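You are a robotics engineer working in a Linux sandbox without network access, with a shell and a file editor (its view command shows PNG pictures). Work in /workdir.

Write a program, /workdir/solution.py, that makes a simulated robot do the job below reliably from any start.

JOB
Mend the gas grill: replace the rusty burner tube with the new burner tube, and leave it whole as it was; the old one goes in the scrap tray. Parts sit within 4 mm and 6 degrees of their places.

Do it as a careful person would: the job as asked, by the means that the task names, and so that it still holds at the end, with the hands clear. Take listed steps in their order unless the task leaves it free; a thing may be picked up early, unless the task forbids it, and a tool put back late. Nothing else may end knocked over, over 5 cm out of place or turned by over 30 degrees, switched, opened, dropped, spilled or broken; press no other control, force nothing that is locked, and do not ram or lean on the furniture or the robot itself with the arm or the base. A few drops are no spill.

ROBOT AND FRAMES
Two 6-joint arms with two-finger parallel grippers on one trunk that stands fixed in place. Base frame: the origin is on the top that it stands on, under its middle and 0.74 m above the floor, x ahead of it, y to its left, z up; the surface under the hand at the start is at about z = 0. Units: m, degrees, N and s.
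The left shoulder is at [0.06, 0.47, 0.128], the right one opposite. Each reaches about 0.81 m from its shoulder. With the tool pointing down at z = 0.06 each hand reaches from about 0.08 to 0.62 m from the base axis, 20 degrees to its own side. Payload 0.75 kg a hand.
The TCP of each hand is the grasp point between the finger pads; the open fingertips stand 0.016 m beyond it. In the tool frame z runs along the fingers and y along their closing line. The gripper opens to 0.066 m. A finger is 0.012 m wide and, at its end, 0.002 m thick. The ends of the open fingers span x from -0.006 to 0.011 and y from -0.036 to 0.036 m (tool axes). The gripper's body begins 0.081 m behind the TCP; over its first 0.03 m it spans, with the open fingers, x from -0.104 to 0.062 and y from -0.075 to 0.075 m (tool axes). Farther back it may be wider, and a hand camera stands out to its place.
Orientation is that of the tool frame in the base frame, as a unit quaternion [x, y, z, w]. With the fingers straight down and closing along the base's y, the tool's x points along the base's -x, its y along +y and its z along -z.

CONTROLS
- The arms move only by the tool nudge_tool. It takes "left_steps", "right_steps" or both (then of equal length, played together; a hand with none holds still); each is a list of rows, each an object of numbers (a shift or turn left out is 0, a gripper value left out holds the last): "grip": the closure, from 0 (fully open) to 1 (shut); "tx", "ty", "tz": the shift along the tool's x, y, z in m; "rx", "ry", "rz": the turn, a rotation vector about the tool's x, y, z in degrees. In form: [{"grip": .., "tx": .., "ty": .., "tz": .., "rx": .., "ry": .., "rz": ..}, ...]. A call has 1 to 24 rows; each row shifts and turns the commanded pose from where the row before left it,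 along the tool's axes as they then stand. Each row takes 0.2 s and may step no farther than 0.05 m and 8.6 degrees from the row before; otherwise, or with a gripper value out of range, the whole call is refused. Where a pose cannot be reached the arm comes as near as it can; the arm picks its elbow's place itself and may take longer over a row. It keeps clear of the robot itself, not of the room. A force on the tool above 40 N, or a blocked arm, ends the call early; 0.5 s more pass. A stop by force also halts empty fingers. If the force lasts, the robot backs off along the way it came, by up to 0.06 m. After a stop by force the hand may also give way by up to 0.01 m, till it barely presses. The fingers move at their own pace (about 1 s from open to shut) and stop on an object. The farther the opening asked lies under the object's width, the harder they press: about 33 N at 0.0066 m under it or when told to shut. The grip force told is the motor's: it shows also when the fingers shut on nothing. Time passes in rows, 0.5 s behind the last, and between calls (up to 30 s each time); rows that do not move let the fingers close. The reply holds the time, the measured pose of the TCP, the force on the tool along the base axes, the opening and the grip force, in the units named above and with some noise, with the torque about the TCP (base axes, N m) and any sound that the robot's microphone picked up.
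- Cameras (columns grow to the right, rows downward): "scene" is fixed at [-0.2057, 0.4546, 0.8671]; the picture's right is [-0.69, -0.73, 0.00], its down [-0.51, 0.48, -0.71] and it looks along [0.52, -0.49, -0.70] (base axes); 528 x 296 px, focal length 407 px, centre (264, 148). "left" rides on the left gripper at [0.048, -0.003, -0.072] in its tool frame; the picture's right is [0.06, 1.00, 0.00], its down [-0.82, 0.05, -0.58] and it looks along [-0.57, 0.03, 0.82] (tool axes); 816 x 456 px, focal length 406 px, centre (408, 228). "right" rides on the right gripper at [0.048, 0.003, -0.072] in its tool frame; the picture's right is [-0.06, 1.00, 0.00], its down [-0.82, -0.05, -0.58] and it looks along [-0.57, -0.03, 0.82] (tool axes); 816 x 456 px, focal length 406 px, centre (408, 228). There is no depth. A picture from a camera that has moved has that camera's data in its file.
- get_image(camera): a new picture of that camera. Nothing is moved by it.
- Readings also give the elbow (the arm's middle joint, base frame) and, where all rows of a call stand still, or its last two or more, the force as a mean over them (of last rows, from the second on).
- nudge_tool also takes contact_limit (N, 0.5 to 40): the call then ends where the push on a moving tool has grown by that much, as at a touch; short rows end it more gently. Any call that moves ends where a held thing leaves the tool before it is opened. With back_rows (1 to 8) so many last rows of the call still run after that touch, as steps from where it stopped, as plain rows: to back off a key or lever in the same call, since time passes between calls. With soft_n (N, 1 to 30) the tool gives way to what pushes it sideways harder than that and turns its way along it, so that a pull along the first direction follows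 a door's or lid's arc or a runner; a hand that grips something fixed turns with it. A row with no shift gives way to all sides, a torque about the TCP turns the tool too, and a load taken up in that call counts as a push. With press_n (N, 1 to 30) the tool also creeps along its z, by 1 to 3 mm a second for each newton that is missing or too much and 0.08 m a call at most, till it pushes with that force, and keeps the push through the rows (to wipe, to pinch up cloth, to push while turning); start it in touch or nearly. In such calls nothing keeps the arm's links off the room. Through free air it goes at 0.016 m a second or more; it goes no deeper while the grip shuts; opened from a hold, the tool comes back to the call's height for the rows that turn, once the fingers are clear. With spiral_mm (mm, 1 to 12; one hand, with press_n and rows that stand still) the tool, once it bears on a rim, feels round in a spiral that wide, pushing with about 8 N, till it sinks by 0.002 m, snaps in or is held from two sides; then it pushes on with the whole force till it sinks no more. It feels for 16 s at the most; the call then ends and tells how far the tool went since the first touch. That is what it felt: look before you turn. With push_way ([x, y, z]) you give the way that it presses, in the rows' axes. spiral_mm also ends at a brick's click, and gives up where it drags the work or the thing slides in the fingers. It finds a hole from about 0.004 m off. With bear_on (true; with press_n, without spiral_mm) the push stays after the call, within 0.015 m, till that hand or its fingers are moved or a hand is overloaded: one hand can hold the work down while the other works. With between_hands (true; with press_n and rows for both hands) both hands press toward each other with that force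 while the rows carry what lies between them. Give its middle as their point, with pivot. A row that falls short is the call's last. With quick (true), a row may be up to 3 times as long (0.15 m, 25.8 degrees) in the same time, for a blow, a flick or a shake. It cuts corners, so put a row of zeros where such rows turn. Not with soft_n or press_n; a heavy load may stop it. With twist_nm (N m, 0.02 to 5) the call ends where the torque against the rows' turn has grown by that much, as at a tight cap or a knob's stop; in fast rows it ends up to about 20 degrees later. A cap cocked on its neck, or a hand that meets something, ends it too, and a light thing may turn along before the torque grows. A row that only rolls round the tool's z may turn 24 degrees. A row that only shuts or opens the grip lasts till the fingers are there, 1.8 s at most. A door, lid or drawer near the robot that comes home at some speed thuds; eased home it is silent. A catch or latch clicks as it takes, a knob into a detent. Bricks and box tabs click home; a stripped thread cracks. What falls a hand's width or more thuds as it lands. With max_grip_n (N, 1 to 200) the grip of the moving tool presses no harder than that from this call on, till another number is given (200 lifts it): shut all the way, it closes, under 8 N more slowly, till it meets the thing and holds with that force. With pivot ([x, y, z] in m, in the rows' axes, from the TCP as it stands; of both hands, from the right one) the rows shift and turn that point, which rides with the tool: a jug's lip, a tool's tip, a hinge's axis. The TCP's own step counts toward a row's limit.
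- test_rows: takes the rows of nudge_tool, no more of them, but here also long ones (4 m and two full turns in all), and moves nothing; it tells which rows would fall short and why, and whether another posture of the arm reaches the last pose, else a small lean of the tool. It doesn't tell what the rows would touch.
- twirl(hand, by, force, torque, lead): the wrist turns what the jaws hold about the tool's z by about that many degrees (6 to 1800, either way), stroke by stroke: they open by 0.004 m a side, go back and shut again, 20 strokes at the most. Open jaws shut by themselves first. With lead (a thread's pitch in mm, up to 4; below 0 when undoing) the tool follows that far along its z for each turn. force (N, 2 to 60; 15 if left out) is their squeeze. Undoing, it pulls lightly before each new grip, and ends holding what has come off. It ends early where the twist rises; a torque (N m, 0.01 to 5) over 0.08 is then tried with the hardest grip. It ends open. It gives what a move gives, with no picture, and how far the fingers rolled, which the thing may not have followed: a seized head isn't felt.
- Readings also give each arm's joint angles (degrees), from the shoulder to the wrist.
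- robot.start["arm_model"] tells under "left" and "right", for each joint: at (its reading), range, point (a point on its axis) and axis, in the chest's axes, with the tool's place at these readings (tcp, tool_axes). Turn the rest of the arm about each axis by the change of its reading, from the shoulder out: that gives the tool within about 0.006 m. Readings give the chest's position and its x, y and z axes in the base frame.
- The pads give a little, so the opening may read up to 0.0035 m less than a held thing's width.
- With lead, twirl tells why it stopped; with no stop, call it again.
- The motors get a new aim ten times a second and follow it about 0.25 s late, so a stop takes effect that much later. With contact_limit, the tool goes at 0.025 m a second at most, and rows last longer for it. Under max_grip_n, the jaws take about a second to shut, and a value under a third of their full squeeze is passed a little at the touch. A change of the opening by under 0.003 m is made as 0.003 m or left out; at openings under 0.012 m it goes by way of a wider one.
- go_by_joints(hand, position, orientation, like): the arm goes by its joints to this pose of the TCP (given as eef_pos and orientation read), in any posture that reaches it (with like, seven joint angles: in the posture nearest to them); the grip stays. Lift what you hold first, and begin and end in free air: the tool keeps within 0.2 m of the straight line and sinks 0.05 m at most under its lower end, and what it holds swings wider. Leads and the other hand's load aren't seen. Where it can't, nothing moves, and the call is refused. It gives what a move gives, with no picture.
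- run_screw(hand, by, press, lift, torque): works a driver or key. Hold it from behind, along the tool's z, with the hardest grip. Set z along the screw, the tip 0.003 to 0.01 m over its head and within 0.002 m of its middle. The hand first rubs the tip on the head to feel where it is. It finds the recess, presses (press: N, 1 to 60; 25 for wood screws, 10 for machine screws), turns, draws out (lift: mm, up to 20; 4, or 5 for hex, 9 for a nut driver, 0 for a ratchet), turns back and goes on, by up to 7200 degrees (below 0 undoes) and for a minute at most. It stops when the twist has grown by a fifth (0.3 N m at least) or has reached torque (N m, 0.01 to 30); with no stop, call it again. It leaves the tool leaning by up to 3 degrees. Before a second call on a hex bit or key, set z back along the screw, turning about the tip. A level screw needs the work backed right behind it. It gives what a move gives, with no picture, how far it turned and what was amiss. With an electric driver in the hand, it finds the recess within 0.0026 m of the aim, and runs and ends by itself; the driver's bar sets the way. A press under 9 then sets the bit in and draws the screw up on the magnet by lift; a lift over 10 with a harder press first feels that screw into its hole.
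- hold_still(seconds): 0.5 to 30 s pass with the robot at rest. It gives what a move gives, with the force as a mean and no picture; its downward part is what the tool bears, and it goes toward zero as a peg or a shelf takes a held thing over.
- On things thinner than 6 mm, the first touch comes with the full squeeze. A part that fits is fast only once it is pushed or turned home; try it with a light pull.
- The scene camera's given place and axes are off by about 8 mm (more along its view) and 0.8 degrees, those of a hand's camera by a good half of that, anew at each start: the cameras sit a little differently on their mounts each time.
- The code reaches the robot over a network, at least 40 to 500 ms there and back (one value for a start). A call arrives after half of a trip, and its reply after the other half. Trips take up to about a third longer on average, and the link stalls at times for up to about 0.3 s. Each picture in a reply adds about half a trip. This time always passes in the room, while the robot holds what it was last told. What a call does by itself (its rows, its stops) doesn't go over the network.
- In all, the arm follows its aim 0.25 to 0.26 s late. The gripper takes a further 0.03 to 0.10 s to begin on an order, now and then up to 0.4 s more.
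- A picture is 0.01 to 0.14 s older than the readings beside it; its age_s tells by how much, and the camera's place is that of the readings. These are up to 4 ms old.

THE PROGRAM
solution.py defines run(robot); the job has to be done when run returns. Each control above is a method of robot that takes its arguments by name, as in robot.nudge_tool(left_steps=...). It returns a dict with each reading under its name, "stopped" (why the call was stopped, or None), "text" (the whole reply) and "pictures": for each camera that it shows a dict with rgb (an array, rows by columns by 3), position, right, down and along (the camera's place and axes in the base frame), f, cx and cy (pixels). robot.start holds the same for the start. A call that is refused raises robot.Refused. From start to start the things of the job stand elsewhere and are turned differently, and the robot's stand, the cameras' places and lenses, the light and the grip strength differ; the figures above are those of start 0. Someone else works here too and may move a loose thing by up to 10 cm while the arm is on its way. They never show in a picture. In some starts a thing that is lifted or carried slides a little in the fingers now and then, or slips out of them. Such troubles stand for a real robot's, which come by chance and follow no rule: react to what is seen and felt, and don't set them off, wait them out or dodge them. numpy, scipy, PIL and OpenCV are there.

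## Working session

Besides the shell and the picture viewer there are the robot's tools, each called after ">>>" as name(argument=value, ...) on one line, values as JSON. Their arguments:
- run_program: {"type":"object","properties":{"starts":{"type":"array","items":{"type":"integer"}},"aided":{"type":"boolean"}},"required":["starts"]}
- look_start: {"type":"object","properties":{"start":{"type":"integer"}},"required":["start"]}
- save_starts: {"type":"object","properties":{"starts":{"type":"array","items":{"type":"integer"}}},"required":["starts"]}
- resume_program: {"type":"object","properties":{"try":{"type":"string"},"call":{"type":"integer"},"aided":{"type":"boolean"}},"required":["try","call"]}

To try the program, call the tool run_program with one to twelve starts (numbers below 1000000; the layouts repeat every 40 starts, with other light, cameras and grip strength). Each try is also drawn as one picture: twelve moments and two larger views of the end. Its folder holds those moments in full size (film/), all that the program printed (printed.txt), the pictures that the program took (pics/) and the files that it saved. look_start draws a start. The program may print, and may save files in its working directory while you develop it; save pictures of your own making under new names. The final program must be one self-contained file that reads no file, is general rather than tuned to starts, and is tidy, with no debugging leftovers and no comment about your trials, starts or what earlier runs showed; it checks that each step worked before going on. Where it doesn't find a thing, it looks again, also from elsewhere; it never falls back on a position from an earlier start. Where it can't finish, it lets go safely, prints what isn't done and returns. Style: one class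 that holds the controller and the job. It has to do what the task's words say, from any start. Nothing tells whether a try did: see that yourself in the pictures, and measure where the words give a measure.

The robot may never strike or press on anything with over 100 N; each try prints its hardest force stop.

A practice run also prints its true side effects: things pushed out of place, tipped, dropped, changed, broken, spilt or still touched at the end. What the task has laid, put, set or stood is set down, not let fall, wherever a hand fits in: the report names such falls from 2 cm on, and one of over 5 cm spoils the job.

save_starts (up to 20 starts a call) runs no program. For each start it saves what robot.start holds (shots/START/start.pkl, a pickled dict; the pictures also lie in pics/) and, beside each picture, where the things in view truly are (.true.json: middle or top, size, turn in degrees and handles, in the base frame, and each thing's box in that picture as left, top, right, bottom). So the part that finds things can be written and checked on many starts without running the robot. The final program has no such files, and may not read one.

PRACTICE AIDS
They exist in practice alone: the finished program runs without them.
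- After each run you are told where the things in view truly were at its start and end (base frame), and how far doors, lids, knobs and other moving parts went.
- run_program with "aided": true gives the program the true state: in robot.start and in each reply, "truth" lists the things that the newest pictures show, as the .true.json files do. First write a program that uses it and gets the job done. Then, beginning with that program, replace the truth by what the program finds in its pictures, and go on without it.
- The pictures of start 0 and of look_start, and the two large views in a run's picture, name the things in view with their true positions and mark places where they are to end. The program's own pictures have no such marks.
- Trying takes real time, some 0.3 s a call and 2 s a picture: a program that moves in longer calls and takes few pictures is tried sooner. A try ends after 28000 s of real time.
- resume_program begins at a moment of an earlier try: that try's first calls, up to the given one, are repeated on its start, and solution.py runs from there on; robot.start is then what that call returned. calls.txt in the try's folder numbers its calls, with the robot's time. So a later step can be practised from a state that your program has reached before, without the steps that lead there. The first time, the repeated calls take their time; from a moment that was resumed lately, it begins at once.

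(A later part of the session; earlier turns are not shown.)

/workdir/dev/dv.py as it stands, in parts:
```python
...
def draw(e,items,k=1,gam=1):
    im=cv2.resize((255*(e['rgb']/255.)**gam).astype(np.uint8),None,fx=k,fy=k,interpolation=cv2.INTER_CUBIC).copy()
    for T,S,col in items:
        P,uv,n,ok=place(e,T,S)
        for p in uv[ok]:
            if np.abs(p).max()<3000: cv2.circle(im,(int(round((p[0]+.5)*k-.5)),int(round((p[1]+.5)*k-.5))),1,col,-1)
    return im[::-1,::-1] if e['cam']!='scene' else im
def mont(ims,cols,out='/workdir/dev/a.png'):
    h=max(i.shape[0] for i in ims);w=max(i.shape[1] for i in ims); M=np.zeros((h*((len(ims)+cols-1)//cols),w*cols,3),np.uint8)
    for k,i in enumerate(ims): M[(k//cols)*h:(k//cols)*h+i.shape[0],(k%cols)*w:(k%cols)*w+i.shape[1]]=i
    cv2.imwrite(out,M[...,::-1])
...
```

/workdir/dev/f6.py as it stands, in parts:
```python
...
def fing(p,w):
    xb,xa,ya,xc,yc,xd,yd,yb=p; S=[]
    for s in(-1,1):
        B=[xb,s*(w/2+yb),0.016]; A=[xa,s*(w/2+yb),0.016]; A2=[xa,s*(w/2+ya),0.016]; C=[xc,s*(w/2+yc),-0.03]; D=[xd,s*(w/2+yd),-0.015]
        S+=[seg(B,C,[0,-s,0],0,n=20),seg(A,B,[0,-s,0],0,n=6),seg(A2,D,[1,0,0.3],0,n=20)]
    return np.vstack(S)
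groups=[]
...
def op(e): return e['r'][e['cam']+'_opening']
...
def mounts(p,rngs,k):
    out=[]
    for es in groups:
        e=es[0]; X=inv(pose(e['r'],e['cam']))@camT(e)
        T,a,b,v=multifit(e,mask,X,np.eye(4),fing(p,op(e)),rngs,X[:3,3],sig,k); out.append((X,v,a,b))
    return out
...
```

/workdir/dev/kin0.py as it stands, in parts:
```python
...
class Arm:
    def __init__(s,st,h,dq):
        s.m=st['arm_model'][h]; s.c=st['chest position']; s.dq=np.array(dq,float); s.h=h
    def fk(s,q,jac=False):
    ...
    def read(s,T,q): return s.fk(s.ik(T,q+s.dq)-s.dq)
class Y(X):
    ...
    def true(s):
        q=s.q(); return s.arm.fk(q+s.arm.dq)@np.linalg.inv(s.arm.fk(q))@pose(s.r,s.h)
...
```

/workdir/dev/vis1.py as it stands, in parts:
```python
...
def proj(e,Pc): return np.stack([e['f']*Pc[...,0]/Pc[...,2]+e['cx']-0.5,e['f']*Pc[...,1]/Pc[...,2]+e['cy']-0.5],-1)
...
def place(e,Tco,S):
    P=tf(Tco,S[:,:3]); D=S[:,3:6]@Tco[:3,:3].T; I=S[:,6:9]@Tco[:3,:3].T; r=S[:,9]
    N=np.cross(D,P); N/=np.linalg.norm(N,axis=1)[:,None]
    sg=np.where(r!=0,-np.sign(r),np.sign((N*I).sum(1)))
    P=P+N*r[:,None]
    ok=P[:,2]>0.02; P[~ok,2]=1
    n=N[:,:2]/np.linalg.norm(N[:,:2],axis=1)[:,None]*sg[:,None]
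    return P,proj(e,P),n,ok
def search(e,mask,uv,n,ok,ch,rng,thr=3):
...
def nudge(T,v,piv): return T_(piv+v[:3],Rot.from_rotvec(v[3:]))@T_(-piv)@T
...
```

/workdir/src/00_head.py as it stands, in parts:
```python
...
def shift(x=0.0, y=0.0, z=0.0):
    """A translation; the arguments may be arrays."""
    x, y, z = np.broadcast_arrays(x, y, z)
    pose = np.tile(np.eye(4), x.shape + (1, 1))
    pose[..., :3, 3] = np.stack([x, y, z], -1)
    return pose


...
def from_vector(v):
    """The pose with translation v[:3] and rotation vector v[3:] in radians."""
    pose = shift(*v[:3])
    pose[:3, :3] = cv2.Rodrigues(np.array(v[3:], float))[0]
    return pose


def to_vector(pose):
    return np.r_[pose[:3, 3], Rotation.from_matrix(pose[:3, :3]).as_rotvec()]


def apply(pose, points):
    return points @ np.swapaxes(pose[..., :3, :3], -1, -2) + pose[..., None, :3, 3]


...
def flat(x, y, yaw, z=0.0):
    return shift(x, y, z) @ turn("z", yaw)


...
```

View /workdir/dev/a.png

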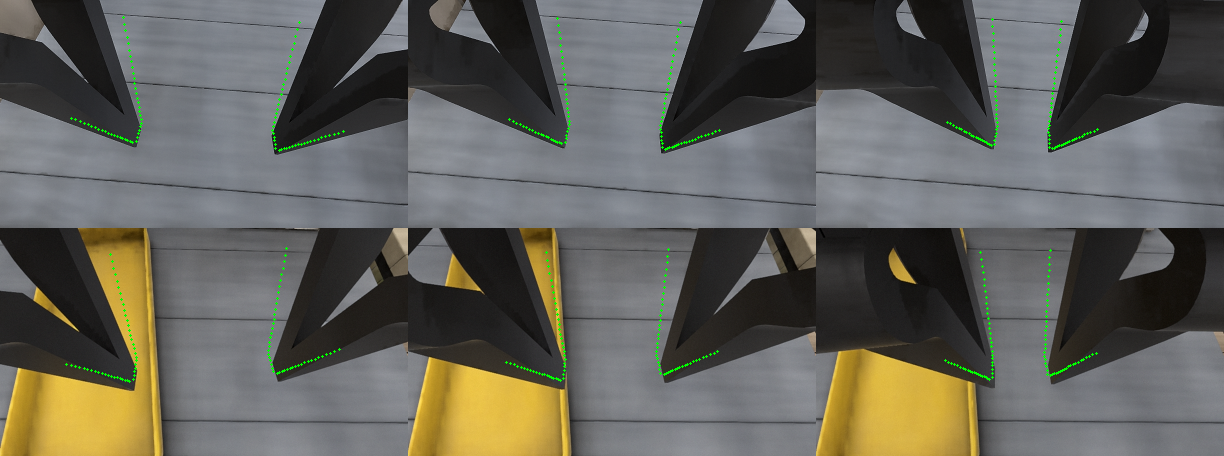

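```bash
cd /workdir/dev; cat > f7.py <<'E'
from f6 import *
p=np.array([-0.004,0.007,0.001,-0.02,0.005,0.016,0.012,0])
M=mounts(p,[25,15,8,4],6); keep=[i for i,m in enumerate(M) if m[2]>0.45*m[3]]; print(len(keep),len(M))
V=np.array([M[i][1] for i in keep])
for rng in(8,5,3,3):
    obs=[]
    for i,v in zip(keep,V):
        X=M[i][0]
        for e in groups[i]:
            S=fing(p,op(e)); P,uv,n,ok=place(e,inv(X)@nudge(np.eye(4),v,X[:3,3]),S); q,good,vis=search(e,mask,uv,n,ok,S[:,10],rng); obs.append((keep.index(i),e,X,good,q[good],n[good]))
    def f(x):
        pp=x[:8]; VV=x[8:].reshape(-1,6); Sc={}
        out=[]
        for k,e,X,good,q,n in obs:
            w=op(e)
            if w not in Sc: Sc[w]=fing(pp,w)
            out.append(((proj(e,tf(inv(X)@nudge(np.eye(4),VV[k],X[:3,3]),Sc[w][good,:3]))-q)*n).sum(1))
        return np.concatenate(out+[(VV/sig).ravel()*0.7])
    from scipy.sparse import lil_matrix
    x0=np.r_[p,V.ravel()]; N=len(f(x0)); Sp=lil_matrix((N,len(x0))); r=0
    for k,e,X,good,q,n in obs: Sp[r:r+len(q),:8]=1; Sp[r:r+len(q),8+6*k:14+6*k]=1; r+=len(q)
    for j in range(V.size): Sp[r+j,8+j]=1
    for it in range(4):
        from scipy.optimize._numdiff import approx_derivative
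        r0=f(x0); J=approx_derivative(f,x0,method='2-point',abs_step=1e-6,sparsity=Sp).toarray(); w=1/(1+r0**2); w[-V.size:]=1
        x0=x0-np.linalg.solve((J.T*w)@J+np.eye(len(x0))*1e3,(J.T*w)@r0)
    p=x0[:8]; V=x0[8:].reshape(-1,6); print(np.round(p*1e3,2),np.median(np.abs(f(x0))),np.round(V.mean(0)*1e3,1),np.round(V.std(0)*1e3,1))
ims=[]
for i in(0,1):
    for e in groups[i][:4:1][::1][:3]: X=M[i][0]; ims.append(draw(e,[(inv(X)@nudge(np.eye(4),V[keep.index(i)],X[:3,3]),fing(p,op(e)),(0,255,0))],0.5,0.7))
mont(ims,3)
print([np.round(to,4) for to in (M[0][0],M[1][0],M[10][0])],groups[0][0]['f'],groups[2][0]['f'],groups[4][0]['f'])
E
time python f7.py
```

```text
[-0.00217391  0.03052985  0.01527286] [-0.02176764  0.0359289  -0.03781936] [0.0080596  0.03059836 0.01512053] [ 0.01823892  0.04820036 -0.03221843]
46 86
[ -2.2    7.76   1.81 -19.01   4.68  14.1   15.58  -0.01] 0.16583605932009282 [ 0.   1.   1.2 -1.5 -0.3 -2.3] [3.3 2.1 4.3 5.  4.  6.9]
[ -2.19   7.69   1.72 -18.97   4.67  13.92  15.33  -0.02] 0.15089740593899015 [ 0.   1.   1.3 -1.6  0.3 -2.2] [3.3 2.1 4.3 4.8 3.6 7.9]
[ -2.18   7.69   1.74 -18.97   4.67  13.93  15.33  -0.01] 0.13872408317640078 [ 0.   1.   1.2 -1.5  0.3 -2.1] [3.3 2.1 4.3 4.8 3.5 8. ]
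[ -2.19   7.69   1.73 -18.96   4.67  13.92  15.34  -0.01] 0.13379125081292967 [ 0.   1.   1.2 -1.4  0.3 -1.9] [3.3 2.1 4.3 4.8 3.6 8.1]
[array([[ 0.058 , -0.8161, -0.5749,  0.0483],
       [ 0.9983,  0.0477,  0.0331, -0.0019],
       [ 0.0003, -0.5759,  0.8175, -0.0709],
       [ 0.    ,  0.    ,  0.    ,  1.    ]]), array([[-0.0597, -0.8162, -0.5747,  0.0471],
       [ 0.9982, -0.0491, -0.0339,  0.0027],
       [-0.0005, -0.5757,  0.8177, -0.0714],
       [ 0.    ,  0.    ,  0.    ,  1.    ]]), array([[ 0.0601, -0.8164, -0.5744,  0.0474],
       [ 0.9982,  0.0476,  0.0368, -0.0022],
       [-0.0027, -0.5756,  0.8177, -0.0705],
       [ 0.    ,  0.    ,  0.    ,  1.    ]])] 406.4 406.4 406.4
real	0m8.270s
user	0m9.525s
sys	0m0.697s
```

View /workdir/dev/a.png

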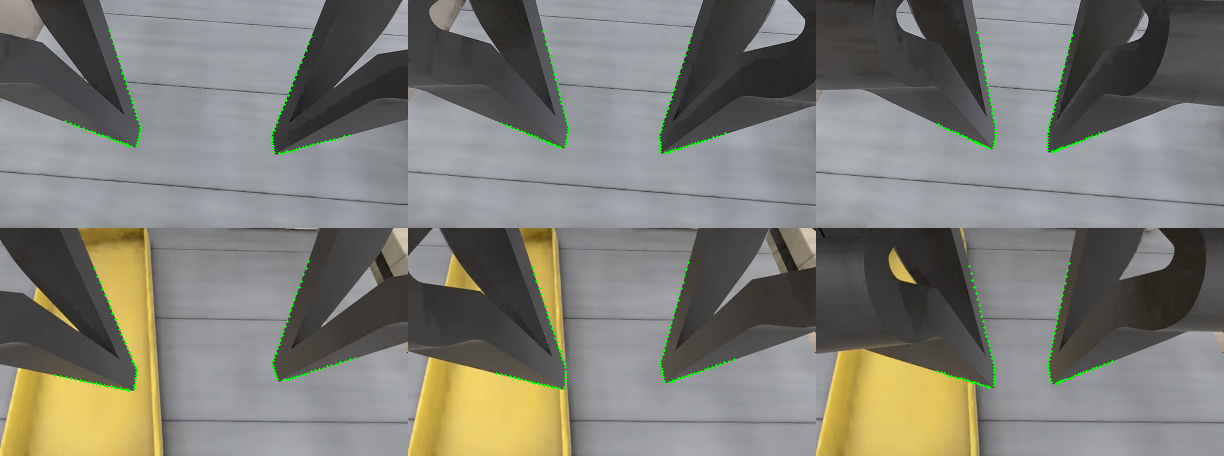

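```bash
cd /workdir/src && cat > 10_vision.py <<'E'
# ---------------------------------------------------------------- seeing edges

GREY, RED, YELLOW, EITHER = range(4)
POINT, TANGENT, BRIGHT, FACING = (slice(i, i + 3) for i in (0, 3, 6, 9))
RADIUS, CHANNEL = 12, 13


def edge(a, b, bright, count, channel=GREY, radius=0.0, facing=(0, 0, 0)):
    """Samples of a straight edge; bright points to the side with more of the channel.

    With a radius it is one flank of a bright round bar whose axis runs from a to b.
    With facing, it shows only to a camera on that side.
    """
    a, b = np.array(a, float), np.array(b, float)
    points = a + np.outer((np.arange(count) + 0.5) / count, b - a)
    rest = np.r_[(b - a) / norm(b - a), bright, facing, radius, channel]
    return np.c_[points, np.tile(rest, (count, 1))]


def bar(a, b, radius, count, channel=GREY):
    return np.vstack([edge(a, b, (0, 0, 0), count, channel, s * radius) for s in (-1, 1)])


def spot(centre, u, v, count):
    """Samples round a dark ellipse with the half axes u and v."""
    angles = np.arange(count) * 2 * np.pi / count
    rays = np.outer(np.cos(angles), u) + np.outer(np.sin(angles), v)
    sides = np.outer(-np.sin(angles), u) + np.outer(np.cos(angles), v)
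    normal = np.cross(u, v)
    return np.vstack([edge(centre + ray - side, centre + ray + side, ray, 1,
                           facing=normal / norm(normal)) for ray, side in zip(rays, sides)])


def moved(model, pose):
    model = model.copy()
    model[:, POINT] = apply(pose, model[:, POINT])
    for column in (TANGENT, BRIGHT, FACING):
        model[:, column] = model[:, column] @ pose[:3, :3].T
    return model


def gradients(rgb, blur):
    """For grey, red and yellow, the gradient of a measure that hardly depends on the light."""
    r, g, b = np.moveaxis(cv2.GaussianBlur(rgb.astype(np.float32), (0, 0), blur), -1, 0)
    grey = (r + g + b) / 3
    channels = (60 * np.log(grey + 25), 120 * (r - (g + b) / 2) / (grey + 60),
                100 * ((r + g) / 2 - b) / (grey + 60))
    return [np.dstack([cv2.Sobel(c, cv2.CV_32F, 1, 0), cv2.Sobel(c, cv2.CV_32F, 0, 1)]) / 8
            for c in channels]


def make_view(picture):
    axes = Rotation.from_matrix(np.c_[picture["right"], picture["down"], picture["along"]])
    pose = shift(*picture["position"])
    pose[:3, :3] = axes.as_matrix()
    rgb = np.ascontiguousarray(picture["rgb"])
    return SimpleNamespace(rgb=rgb, pose=pose, f=picture["f"], slopes=gradients(rgb, 0.6),
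                           centre=np.array([picture["cx"], picture["cy"]]) - 0.5,
                           hidden=np.zeros(rgb.shape[:2], np.uint8))


def pixels(view, points):
    """Where points in the camera's frame show in its picture."""
    depth = points[..., 2:]
    return np.where(depth > 0.015, view.f * points[..., :2] / np.maximum(depth, 0.015)
                    + view.centre, -1000.0)


def sample(image, uv, outside=0, mode=cv2.INTER_LINEAR):
    return cv2.remap(image, uv.astype(np.float32), None, mode, borderValue=outside)


def hide(view, points, margin=4):
    """Mark the convex outline of points in the base frame as hidden from the view."""
    points = apply(inv(view.pose), points)
    points[:, 2] = np.maximum(points[:, 2], 0.016)
    outline = cv2.convexHull(pixels(view, points).astype(np.int32))
    cv2.fillConvexPoly(view.hidden, outline, 1)
    cv2.polylines(view.hidden, [outline], True, 1, 2 * margin)


def outline_in(view, model, pose):
    """Points in the camera's frame, their normals in the picture and whether they face it."""
    model = moved(model, inv(view.pose) @ pose)
    points, radius = model[:, POINT], model[:, RADIUS]
    across = np.cross(model[:, TANGENT], points)
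    across /= norm(across, axis=1, keepdims=True) + 1e-12
    side = np.where(radius != 0, -np.sign(radius), np.sign((across * model[:, BRIGHT]).sum(1)))
    normals = across[:, :2] / (norm(across[:, :2], axis=1, keepdims=True) + 1e-12)
    facing = -(model[:, FACING] * points).sum(1) / norm(points, axis=1)
    shows = (facing > 0.3) | ~model[:, FACING].any(1)
    return points + across * radius[:, None], normals * side[:, None], shows


def match_edges(view, model, pose, reach):
    """Look along each sample's normal, reach pixels either way, for the edge it stands for."""
    points, normals, shows = outline_in(view, model, pose)
    uv = pixels(view, points)
    steps = np.arange(-reach - 0.5, reach + 0.6, 0.5)
    rays = uv[:, None] + normals[:, None] * steps[:, None]
    strength = np.zeros(rays.shape[:2])
    for channel in np.unique(model[:, CHANNEL]).astype(int):
        rows = model[:, CHANNEL] == channel
        nx, ny = normals[rows].T[:, :, None]
        for source in ((GREY, RED) if channel == EITHER else (channel,)):
            gx, gy = np.moveaxis(sample(view.slopes[source], rays[rows], 0, cv2.INTER_CUBIC), -1, 0)
            along = np.abs(gx * nx + gy * ny) if channel == EITHER else gx * nx + gy * ny
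            strength[rows] += np.maximum(along - np.abs(gx * ny - gy * nx), 0)
    hidden = sample(view.hidden, rays, 1, cv2.INTER_NEAREST) > 0
    strength[hidden] = 0
    before, here, after = strength[:, :-2], strength[:, 1:-1], strength[:, 2:]
    peaks = (here >= before) & (here > after) & (here > 1.5)
    merit = peaks * np.sqrt(here) * np.exp(-0.85 * (steps[1:-1] / reach) ** 2)
    best = np.arange(len(uv)), merit.argmax(1)
    curve = np.minimum(before[best] - 2 * here[best] + after[best], -1e-6)
    offset = steps[1:-1][best[1]] + 0.25 * (before[best] - after[best]) / curve
    shows &= ~hidden[:, len(steps) // 2]
    return uv + normals * offset[:, None], normals, shows & (merit[best] > 0), shows


def fit(view, model, pose, frame, sigma, reaches, start=np.zeros(6)):
    """Move the model onto the picture's edges.

    The pose may change by about sigma (metres, degrees) along and round the axes of frame.
    """
    sigma = np.r_[sigma[:3], np.radians(sigma[3:])]
    v, local = start * sigma, inv(frame) @ pose
    hits, shows = np.zeros(0), np.zeros(1)
    for reach in reaches:
        found, normals, good, shows = match_edges(view, model, frame @ from_vector(v) @ local, reach)
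        if good.sum() < 6:
            hits = np.zeros(0)
            break
        found, normals, used = found[good], normals[good], model[good]
        scale = max(0.8, reach / 4)
        axes = inv(view.pose) @ frame
        for _ in range(3):
            points = outline_in(view, used, frame @ from_vector(v) @ local)[0]
            miss = ((pixels(view, points) - found) * normals).sum(1)
            pull = np.c_[normals, -(normals * points[:, :2]).sum(1) / points[:, 2]]
            pull = (pull * view.f / points[:, 2:]) @ axes[:3, :3]
            slope = np.c_[pull, np.cross(apply(inv(axes), points) - v[:3], pull)]
            weight = 1 / (1 + (miss / scale) ** 2) / (2 * scale) ** 2
            normal = (slope.T * weight) @ slope + np.diag(sigma ** -2)
            v = v - np.linalg.solve(normal, (slope.T * weight) @ miss + v / sigma ** 2)
        hits = np.exp(-0.5 * (miss / 1.2) ** 2)
    return SimpleNamespace(pose=frame @ from_vector(v) @ local, hits=hits.sum(),
                           share=hits.sum() / max(shows.sum(), 20),
                           merit=hits.sum() - 0.3 * shows.sum() - 0.5 * norm(v / sigma) ** 2)


def best_fit(view, model, pose, frame, sigma, reaches, tries):
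    """The best of several fits, begun from scattered poses."""
    starts = np.random.default_rng(0).normal(size=(tries, 6)) * (np.arange(tries) > 0)[:, None]
    return max((fit(view, model, pose, frame, sigma, reaches, s) for s in starts),
               key=lambda result: result.merit)


def top_view(view, centre, half, z, cell):
    """The picture drawn onto the level z round centre, and which cells it really shows."""
    ticks = np.arange(-round(half / cell), round(half / cell) + 1) * cell
    x, y = np.meshgrid(centre[0] + ticks, centre[1] + ticks)
    uv = pixels(view, apply(inv(view.pose), np.dstack([x, y, np.full_like(x, z)])))
    distance = norm(view.pose[:3, 3] - (centre[0], centre[1], z))
    smooth = cv2.GaussianBlur(view.rgb, (0, 0), max(0.3, 0.35 * cell * view.f / distance))
    return sample(smooth, uv), sample(view.hidden, uv, 1, cv2.INTER_NEAREST) == 0


def scan(view, model, resting, centre, half, yaws, count, cell=0.002, slack=1):
    """Slide and turn a resting model over a square; return the poses that suit the edges best."""
    model = moved(model, resting)
    level = np.median(model[:, 2])
    size = round(half / cell)
    pad = round((norm(model[:, :2], axis=1).max() + 0.06) / cell)
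    rgb, shown = top_view(view, centre, (size + pad) * cell, level, cell)
    shown = cv2.erode(shown.astype(np.uint8), np.ones((3, 3))).astype(np.float32)
    slopes, responses = gradients(rgb, 0.5), {}

    def response(channel, octant):
        if (channel, octant) not in responses:
            nx, ny = np.cos(octant * np.pi / 8), np.sin(octant * np.pi / 8)
            total = 0
            for source in ((GREY, RED) if channel == EITHER else (channel,)):
                gx, gy = np.moveaxis(slopes[source], -1, 0)
                along = np.abs(gx * nx + gy * ny) if channel == EITHER else gx * nx + gy * ny
                total = total + np.maximum(along - 1.5 * np.abs(gx * ny - gy * nx), 0)
            total = cv2.dilate((total / (total + 3) * shown).astype(np.float32),
                               np.ones((2 * slack + 1,) * 2))
            responses[channel, octant] = (total - cv2.blur(total, (15, 15)) / 2 - 0.1) * shown
        return responses[channel, octant]

    eye = view.pose[:3, 3]
    scores = np.zeros((len(yaws), 2 * size + 1, 2 * size + 1), np.float32)
    for score, yaw in zip(scores, yaws):
        points, normals, shows = outline_in(view, model, flat(*centre[:2], yaw))
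        marks = []
        for ray in (points, points + 1e-4 * np.c_[-normals[:, 1], normals[:, 0], 0 * shows]):
            ray = ray @ view.pose[:3, :3].T
            marks.append(eye[:2] + ray[:, :2] * (level - eye[2]) / ray[:, 2:])
        run = marks[1] - marks[0]
        octants = np.round(np.arctan2(-run[:, 0], run[:, 1]) * -8 / np.pi).astype(int)
        cells = np.clip(np.round((marks[0] - centre[:2]) / cell).astype(int), -pad, pad) + pad
        for (i, j), octant, channel in zip(cells[shows], octants[shows], model[shows, CHANNEL]):
            score += response(int(channel), (8 - octant) % 16)[j:j + 2 * size + 1, i:i + 2 * size + 1]
    poses = []
    for _ in range(count):
        k, j, i = np.unravel_index(scores.argmax(), scores.shape)
        poses.append(flat(centre[0] + (i - size) * cell, centre[1] + (j - size) * cell, yaws[k])
                     @ resting)
        alike = np.abs((np.asarray(yaws) - yaws[k] + 180) % 360 - 180) < 10
        scores[alike, max(j - 3, 0):j + 4, max(i - 3, 0):i + 4] = -np.inf
    return poses


E
cat > 20_models.py <<'E'
# ---------------------------------------------------------------- the things

RIM = (0.166, 0.116, 0.128)
HALF_PITCH = 0.084


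def rim_edges():
    a, b, z = RIM
    return np.vstack([edge((s * a, -b, z), (s * a, b, z), (s, 0, 0), 30, RED) for s in (-1, 1)]
                     + [edge((-a, s * b, z), (a, s * b, z), (0, s, 0), 40, RED) for s in (-1, 1)])


def grate_edges():
    rows = [bar((-0.07, y, 0.0155), (0.07, y, 0.0155), 0.0024, 8) for y in np.arange(-5, 6) * 0.022]
    for s in (-1, 1):
        rows.append(edge((s * 0.08, -0.112, 0.018), (s * 0.08, 0.112, 0.018), (-s, 0, 0), 40))
        rows += [edge((s * 0.074, y - 0.006, 0.018), (s * 0.074, y + 0.006, 0.018), (s, 0, 0), 2)
                 for y in np.arange(-4.5, 5) * 0.022]
        rows += [edge((s * 0.074, e * 0.114, 0.018), (s * 0.08, e * 0.114, 0.018), (0, -e, 0), 3)
                 for e in (-1, 1)]
    return np.vstack(rows)


def shield_edges():
    rows = []
    for s in (-1, 1):
        for y in np.arange(-2, 3) * 0.0492:
            rows += [edge((s * 0.026, y + e * 0.0146, 0.0129), (s * 0.002, y + e * 0.0146, 0.025),
                          (0, -e, 0), 5) for e in (-1, 1)]
            rows.append(edge((s * 0.0281, y - 0.014, 0.0119), (s * 0.0281, y + 0.014, 0.0119),
                             (-s, 0, 0), 6, EITHER))
        for y in np.arange(-1.5, 2) * 0.0492:
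            rows += [edge((s * x, y - 0.008, 0.0118), (s * x, y + 0.008, 0.0118), (s * e, 0, 0), 3)
                     for x, e in ((0.0281, -1), (0.0259, 1))]
    return np.vstack(rows)


def finger_edges(opening):
    rows = []
    for s in (-1, 1):
        y = s * opening / 2
        rows += [edge((-0.0022, y, 0.016), (-0.019, y + s * 0.0047, -0.03), (0, -s, 0), 20),
                 edge((0.0077, y, 0.016), (-0.0022, y, 0.016), (0, -s, 0), 8),
                 edge((0.0077, y + s * 0.0017, 0.016), (0.0139, y + s * 0.0153, -0.015),
                      (1, 0, 0.3), 20)]
    return np.vstack(rows)


def finger_hull(opening, side):
    """Corners, in the tool's frame, of what a finger hides from its camera."""
    corners = np.array([(-0.0022, 0, 0.016), (0.0077, 0, 0.016), (0.0077, 0.0017, 0.016),
                        (-0.026, 0.0068, -0.05), (0.0185, 0.0255, -0.038), (0.012, 0.06, -0.05),
                        (-0.026, 0.09, -0.05)])
    return (corners + (0, opening / 2, 0)) * (1, side, 1)


def tray_edges():
    a, b, z = 0.06, 0.14, 0.028
    return np.vstack([edge((s * a, 0.01 - b, z), (s * a, b - 0.01, z), (-s, 0, 0), 30, YELLOW)
                      for s in (-1, 1)]
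                     + [edge((0.01 - a, s * b, z), (a - 0.01, s * b, z), (0, -s, 0), 15, YELLOW)
                        for s in (-1, 1)])


WHOLE_GRILL = np.vstack([rim_edges()] + [moved(grate_edges(), shift(s * HALF_PITCH, 0, 0.107))
                                         for s in (-1, 1)])


E
cd /workdir/dev; cat > nv.py <<'E'
import pickle,glob,json,time,sys
for _f in sorted(glob.glob('/workdir/src/*.py')): exec(open(_f).read())
np.set_printoptions(suppress=True,linewidth=200,precision=2)
def load(run): return pickle.load(open(glob.glob(f'/workdir/runs/{run}*')[0]+'/log.pkl','rb'))
def shot(s): return pickle.load(open(f'/workdir/shots/{s}/start.pkl','rb'))
def truth(s):
    th={}
    for c in ['scene','left','right']:
        for t in json.load(open(f'/workdir/shots/{s}/pics/000_{c}.true.json'))['things']:
            if 'centre' in t: th[(t['name'],tuple(t['centre']))]=t
    return list(th.values())
def thing(tr,name,f=lambda t:True):
    t=[t for t in tr if t['name']==name and 'centre' in t and f(t)]
    if not t: return None
    t=t[0]; T=flat(*t['centre'][:2],t['yaw'],t['centre'][2]-t['size'][2]/2)
    return T@shift(y=0.018) if name=='gas grill' else T
def draw(view,items,k=1,gam=1,flip=True,mask=False):
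    im=(255*(view.rgb/255.)**gam).astype(np.uint8)
    if mask: im=im.copy(); im[view.hidden>0,2]=160
    im=cv2.resize(im,None,fx=k,fy=k,interpolation=cv2.INTER_CUBIC if k>=1 else cv2.INTER_AREA).copy()
    for S,T,col in items:
        P,n,ok=outline_in(view,S,T)
        for p in pixels(view,P)[ok]:
            if np.abs(p).max()<3000: cv2.circle(im,(int(round((p[0]+.5)*k-.5)),int(round((p[1]+.5)*k-.5))),1,col,-1)
    return np.ascontiguousarray(im[::-1,::-1]) if flip and view.rgb.shape[1]>600 else im
def mont(ims,cols,out='/workdir/dev/a.png'):
    h=max(i.shape[0] for i in ims);w=max(i.shape[1] for i in ims); M=np.zeros((h*((len(ims)+cols-1)//cols),w*cols,3),np.uint8)
    for k,i in enumerate(ims): M[(k//cols)*h:(k//cols)*h+i.shape[0],(k%cols)*w:(k%cols)*w+i.shape[1]]=i
    cv2.imwrite(out,M[...,::-1])
def dif(A,B):
    v=to_vector(inv(A)@B); return np.r_[v[:3]*1e3,np.degrees(v[3:])]
E
cat > t1.py <<'E'
from nv import *
for s in range(40):
    v=make_view(shot(s)['pictures']['scene']); tr=truth(s); G=thing(tr,'gas grill'); t=time.time()
    c=scan(v,WHOLE_GRILL[::3],np.eye(4),np.array([0.35,0.0]),0.35,np.arange(-180,0,3),4,cell=0.004,slack=0)
    r=max((fit(v,WHOLE_GRILL,p,p,(.01,.01,.008,.8,.8,3),(3,2,2)) for p in c),key=lambda r:r.merit); t1=time.time()-t
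    c2=scan(v,tray_edges(),np.eye(4),np.array([0.35,-0.2]),0.45,np.arange(-180,0,4),2,cell=0.005,slack=0)
    r2=max((fit(v,tray_edges(),p,p,(.01,.01,.005,.5,.5,3),(4,3,2)) for p in c2),key=lambda r:r.merit); Y=thing(tr,'scrap tray')
    print(s,dif(G,r.pose)[[0,1,2,5]].round(),round(r.hits),round(r.share,2),round(t1,1),'tray',dif(Y,r2.pose)[[0,1,2,5]].round(),round(r2.hits),round(r2.share,2))
E
python t1.py
```

```text
0 [-12.  -3.  -3.   1.] 504 0.67 0.5 tray [-7.  5. -2.  2.] 65 0.72
1 [-0. -4.  7.  0.] 615 0.81 0.5 tray [-1. -7.  1.  2.] 53 0.58
2 [  1.  11. -13.  -0.] 471 0.62 0.5 tray [-27.   5.  -2.   0.] 60 0.67
3 [ 18.  10. -14.  -1.] 586 0.78 0.5 tray [-23.   8.   2. 180.] 85 0.94
4 [-12.  16.  -6.   0.] 446 0.59 0.4 tray [-21.   5.  -0.   0.] 57 0.63
5 [-10. -16.  -7.   0.] 556 0.73 0.5 tray [  4. -19.   1.   0.] 59 0.66
6 [-33.  11.   1.   0.] 586 0.77 0.5 tray [-13.  17.   4.   2.] 61 0.67
7 [ -1. -18.  -4.  -0.] 276 0.36 0.5 tray [ 18. -20.  -1.  -2.] 59 0.65
8 [11.  3. -6. -0.] 668 0.88 0.5 tray [-613.  218.   -2.  -32.] 56 0.62
9 [ 5. 23.  8. -1.] 555 0.73 0.5 tray [19. 29. -2. -1.] 65 0.72
10 [-22.   7.   2.   0.] 514 0.68 0.5 tray [-2.  7.  3.  2.] 49 0.55
11 [ 4. -1. -1.  0.] 620 0.82 0.4 tray [-19.  -9.   0.  -0.] 43 0.48
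12 [-22.  -9.  -1.   1.] 375 0.5 0.3 tray [-12.  -0.   4.   1.] 70 0.77
13 [21.  7. -4.  0.] 560 0.74 0.3 tray [ 8. -5. -3. -1.] 62 0.69
14 [-6.  6. -2. -0.] 543 0.72 0.3 tray [-9. -2. -1.  0.] 57 0.64
15 [20.  6. -7. -0.] 455 0.6 0.4 tray [11. 10.  4. -0.] 64 0.71
16 [ 2. -0.  1. -1.] 452 0.6 0.5 tray [  7. -11.   5.  -1.] 77 0.86
17 [-4. -9. -3.  0.] 424 0.56 0.3 tray [ -10.   11.    2. -178.] 55 0.61
18 [ 3. -1. -2. -1.] 476 0.63 0.4 tray [ 5. -9.  2. -1.] 76 0.85
19 [-2. -2.  1.  0.] 455 0.6 0.5 tray [  7. -10.   3.   1.] 72 0.8
20 [-7.  9. -8.  0.] 562 0.74 0.5 tray [-5.  0.  1. -0.] 73 0.81
21 [ 13. -20.  -3.  -1.] 602 0.8 0.5 tray [ 29. -17.   3.  -0.] 65 0.72
22 [-4. 22. 13. -0.] 592 0.78 0.5 tray [-11.  15.   3.   1.] 71 0.78
23 [-9.  8. -2.  0.] 545 0.72 0.4 tray [-5. -4.  0.  2.] 58 0.64
24 [-2. 11. -0.  1.] 402 0.53 0.4 tray [-2.  1. -1. -2.] 45 0.5
25 [-13.  14. -14.  -0.] 481 0.64 0.4 tray [-10.   6.  -0.   1.] 58 0.65
26 [  1. -37.  -9.   1.] 584 0.77 0.4 tray [ -7. -40.  -2.   1.] 82 0.91
27 [-7. -7.  1. -0.] 526 0.7 0.4 tray [-8. -7.  1. -0.] 63 0.7
28 [11. 13.  0.  0.] 349 0.46 0.3 tray [17.  3.  3.  2.] 66 0.74
29 [-7.  7. -7. -0.] 653 0.86 0.4 tray [ 1. -3. -0. -0.] 84 0.94
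30 [-17. -14.   5.   0.] 472 0.62 0.4 tray [-25.  -6.   5.  -0.] 61 0.68
31 [  9. -17. -21.  -1.] 505 0.67 0.4 tray [  3. -22.  -1.   0.] 64 0.71
32 [-68.  -3.   1.  -0.] 468 0.62 0.4 tray [-43.   8.   1.  -2.] 61 0.67
33 [-27.  -1.  12.   0.] 599 0.79 0.3 tray [  16.   -1.    2. -176.] 45 0.5
34 [-53.   0.   1.   0.] 493 0.65 0.3 tray [ 11.  -3.   4. 180.] 53 0.59
35 [-29.  16.   2.  -1.] 586 0.78 0.3 tray [-2. 16.  3. -1.] 80 0.89
36 [11.  6. -6. -0.] 528 0.7 0.5 tray [ 17. -13.  -2.  -0.] 69 0.77
37 [ -5. -27.  -9.  -1.] 499 0.66 0.5 tray [-38. -35.   2.  -2.] 58 0.65
38 [-12.  16.   0.  -1.] 444 0.59 0.4 tray [-15.   1.   1.  -2.] 73 0.81
39 [-1. -3.  5.  1.] 407 0.54 0.4 tray [ 1. -3.  2.  0.] 59 0.66
```

```bash
cd /workdir/dev; python - <<'E'
import re
p='/workdir/src/10_vision.py'; s=open(p).read()
s=s.replace("octants = np.round(np.arctan2(-run[:, 0], run[:, 1]) * -8 / np.pi).astype(int)","octants = np.round(np.arctan2(run[:, 0], -run[:, 1]) * 8 / np.pi).astype(int) % 16")
s=s.replace("response(int(channel), (8 - octant) % 16)","response(int(channel), octant)")
open(p,'w').write(s)
from nv import *
ims=[]
for s in (32,34,7,8):
    v=make_view(shot(s)['pictures']['scene']); tr=truth(s); G=thing(tr,'gas grill'); t=time.time()
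    c=scan(v,WHOLE_GRILL[::3],np.eye(4),np.array([0.35,0.0]),0.35,np.arange(-180,0,3),4,cell=0.004,slack=0)
    rs=[fit(v,WHOLE_GRILL,p,p,(.01,.01,.008,.8,.8,3),(3,2,2)) for p in c]
    print([(dif(G,r.pose)[:2].round(),round(r.merit)) for r in rs]); r=max(rs,key=lambda r:r.merit)
    ims.append(draw(v,[(rim_edges(),r.pose,(0,255,0)),(rim_edges(),G,(0,255,255))],1.45))
mont(ims,2)
E
```

```text
[(array([-59.,  -3.]), 238), (array([-68.,  -3.]), 240), (array([-110.,   -3.]), 180), (array([-63., -24.]), 183)]
[(array([-47.,  -0.]), 262), (array([-53.,   0.]), 264), (array([-38., -23.]), 175), (array([-79.,   0.]), 173)]
[(array([ -1., -18.]), 48), (array([ -1., -61.]), 11), (array([ -0., -36.]), 25), (array([ -1., -84.]), -6)]
[(array([11.,  3.]), 441), (array([ 14., -18.]), 349), (array([14., 26.]), 340), (array([15., 47.]), 281)]
```

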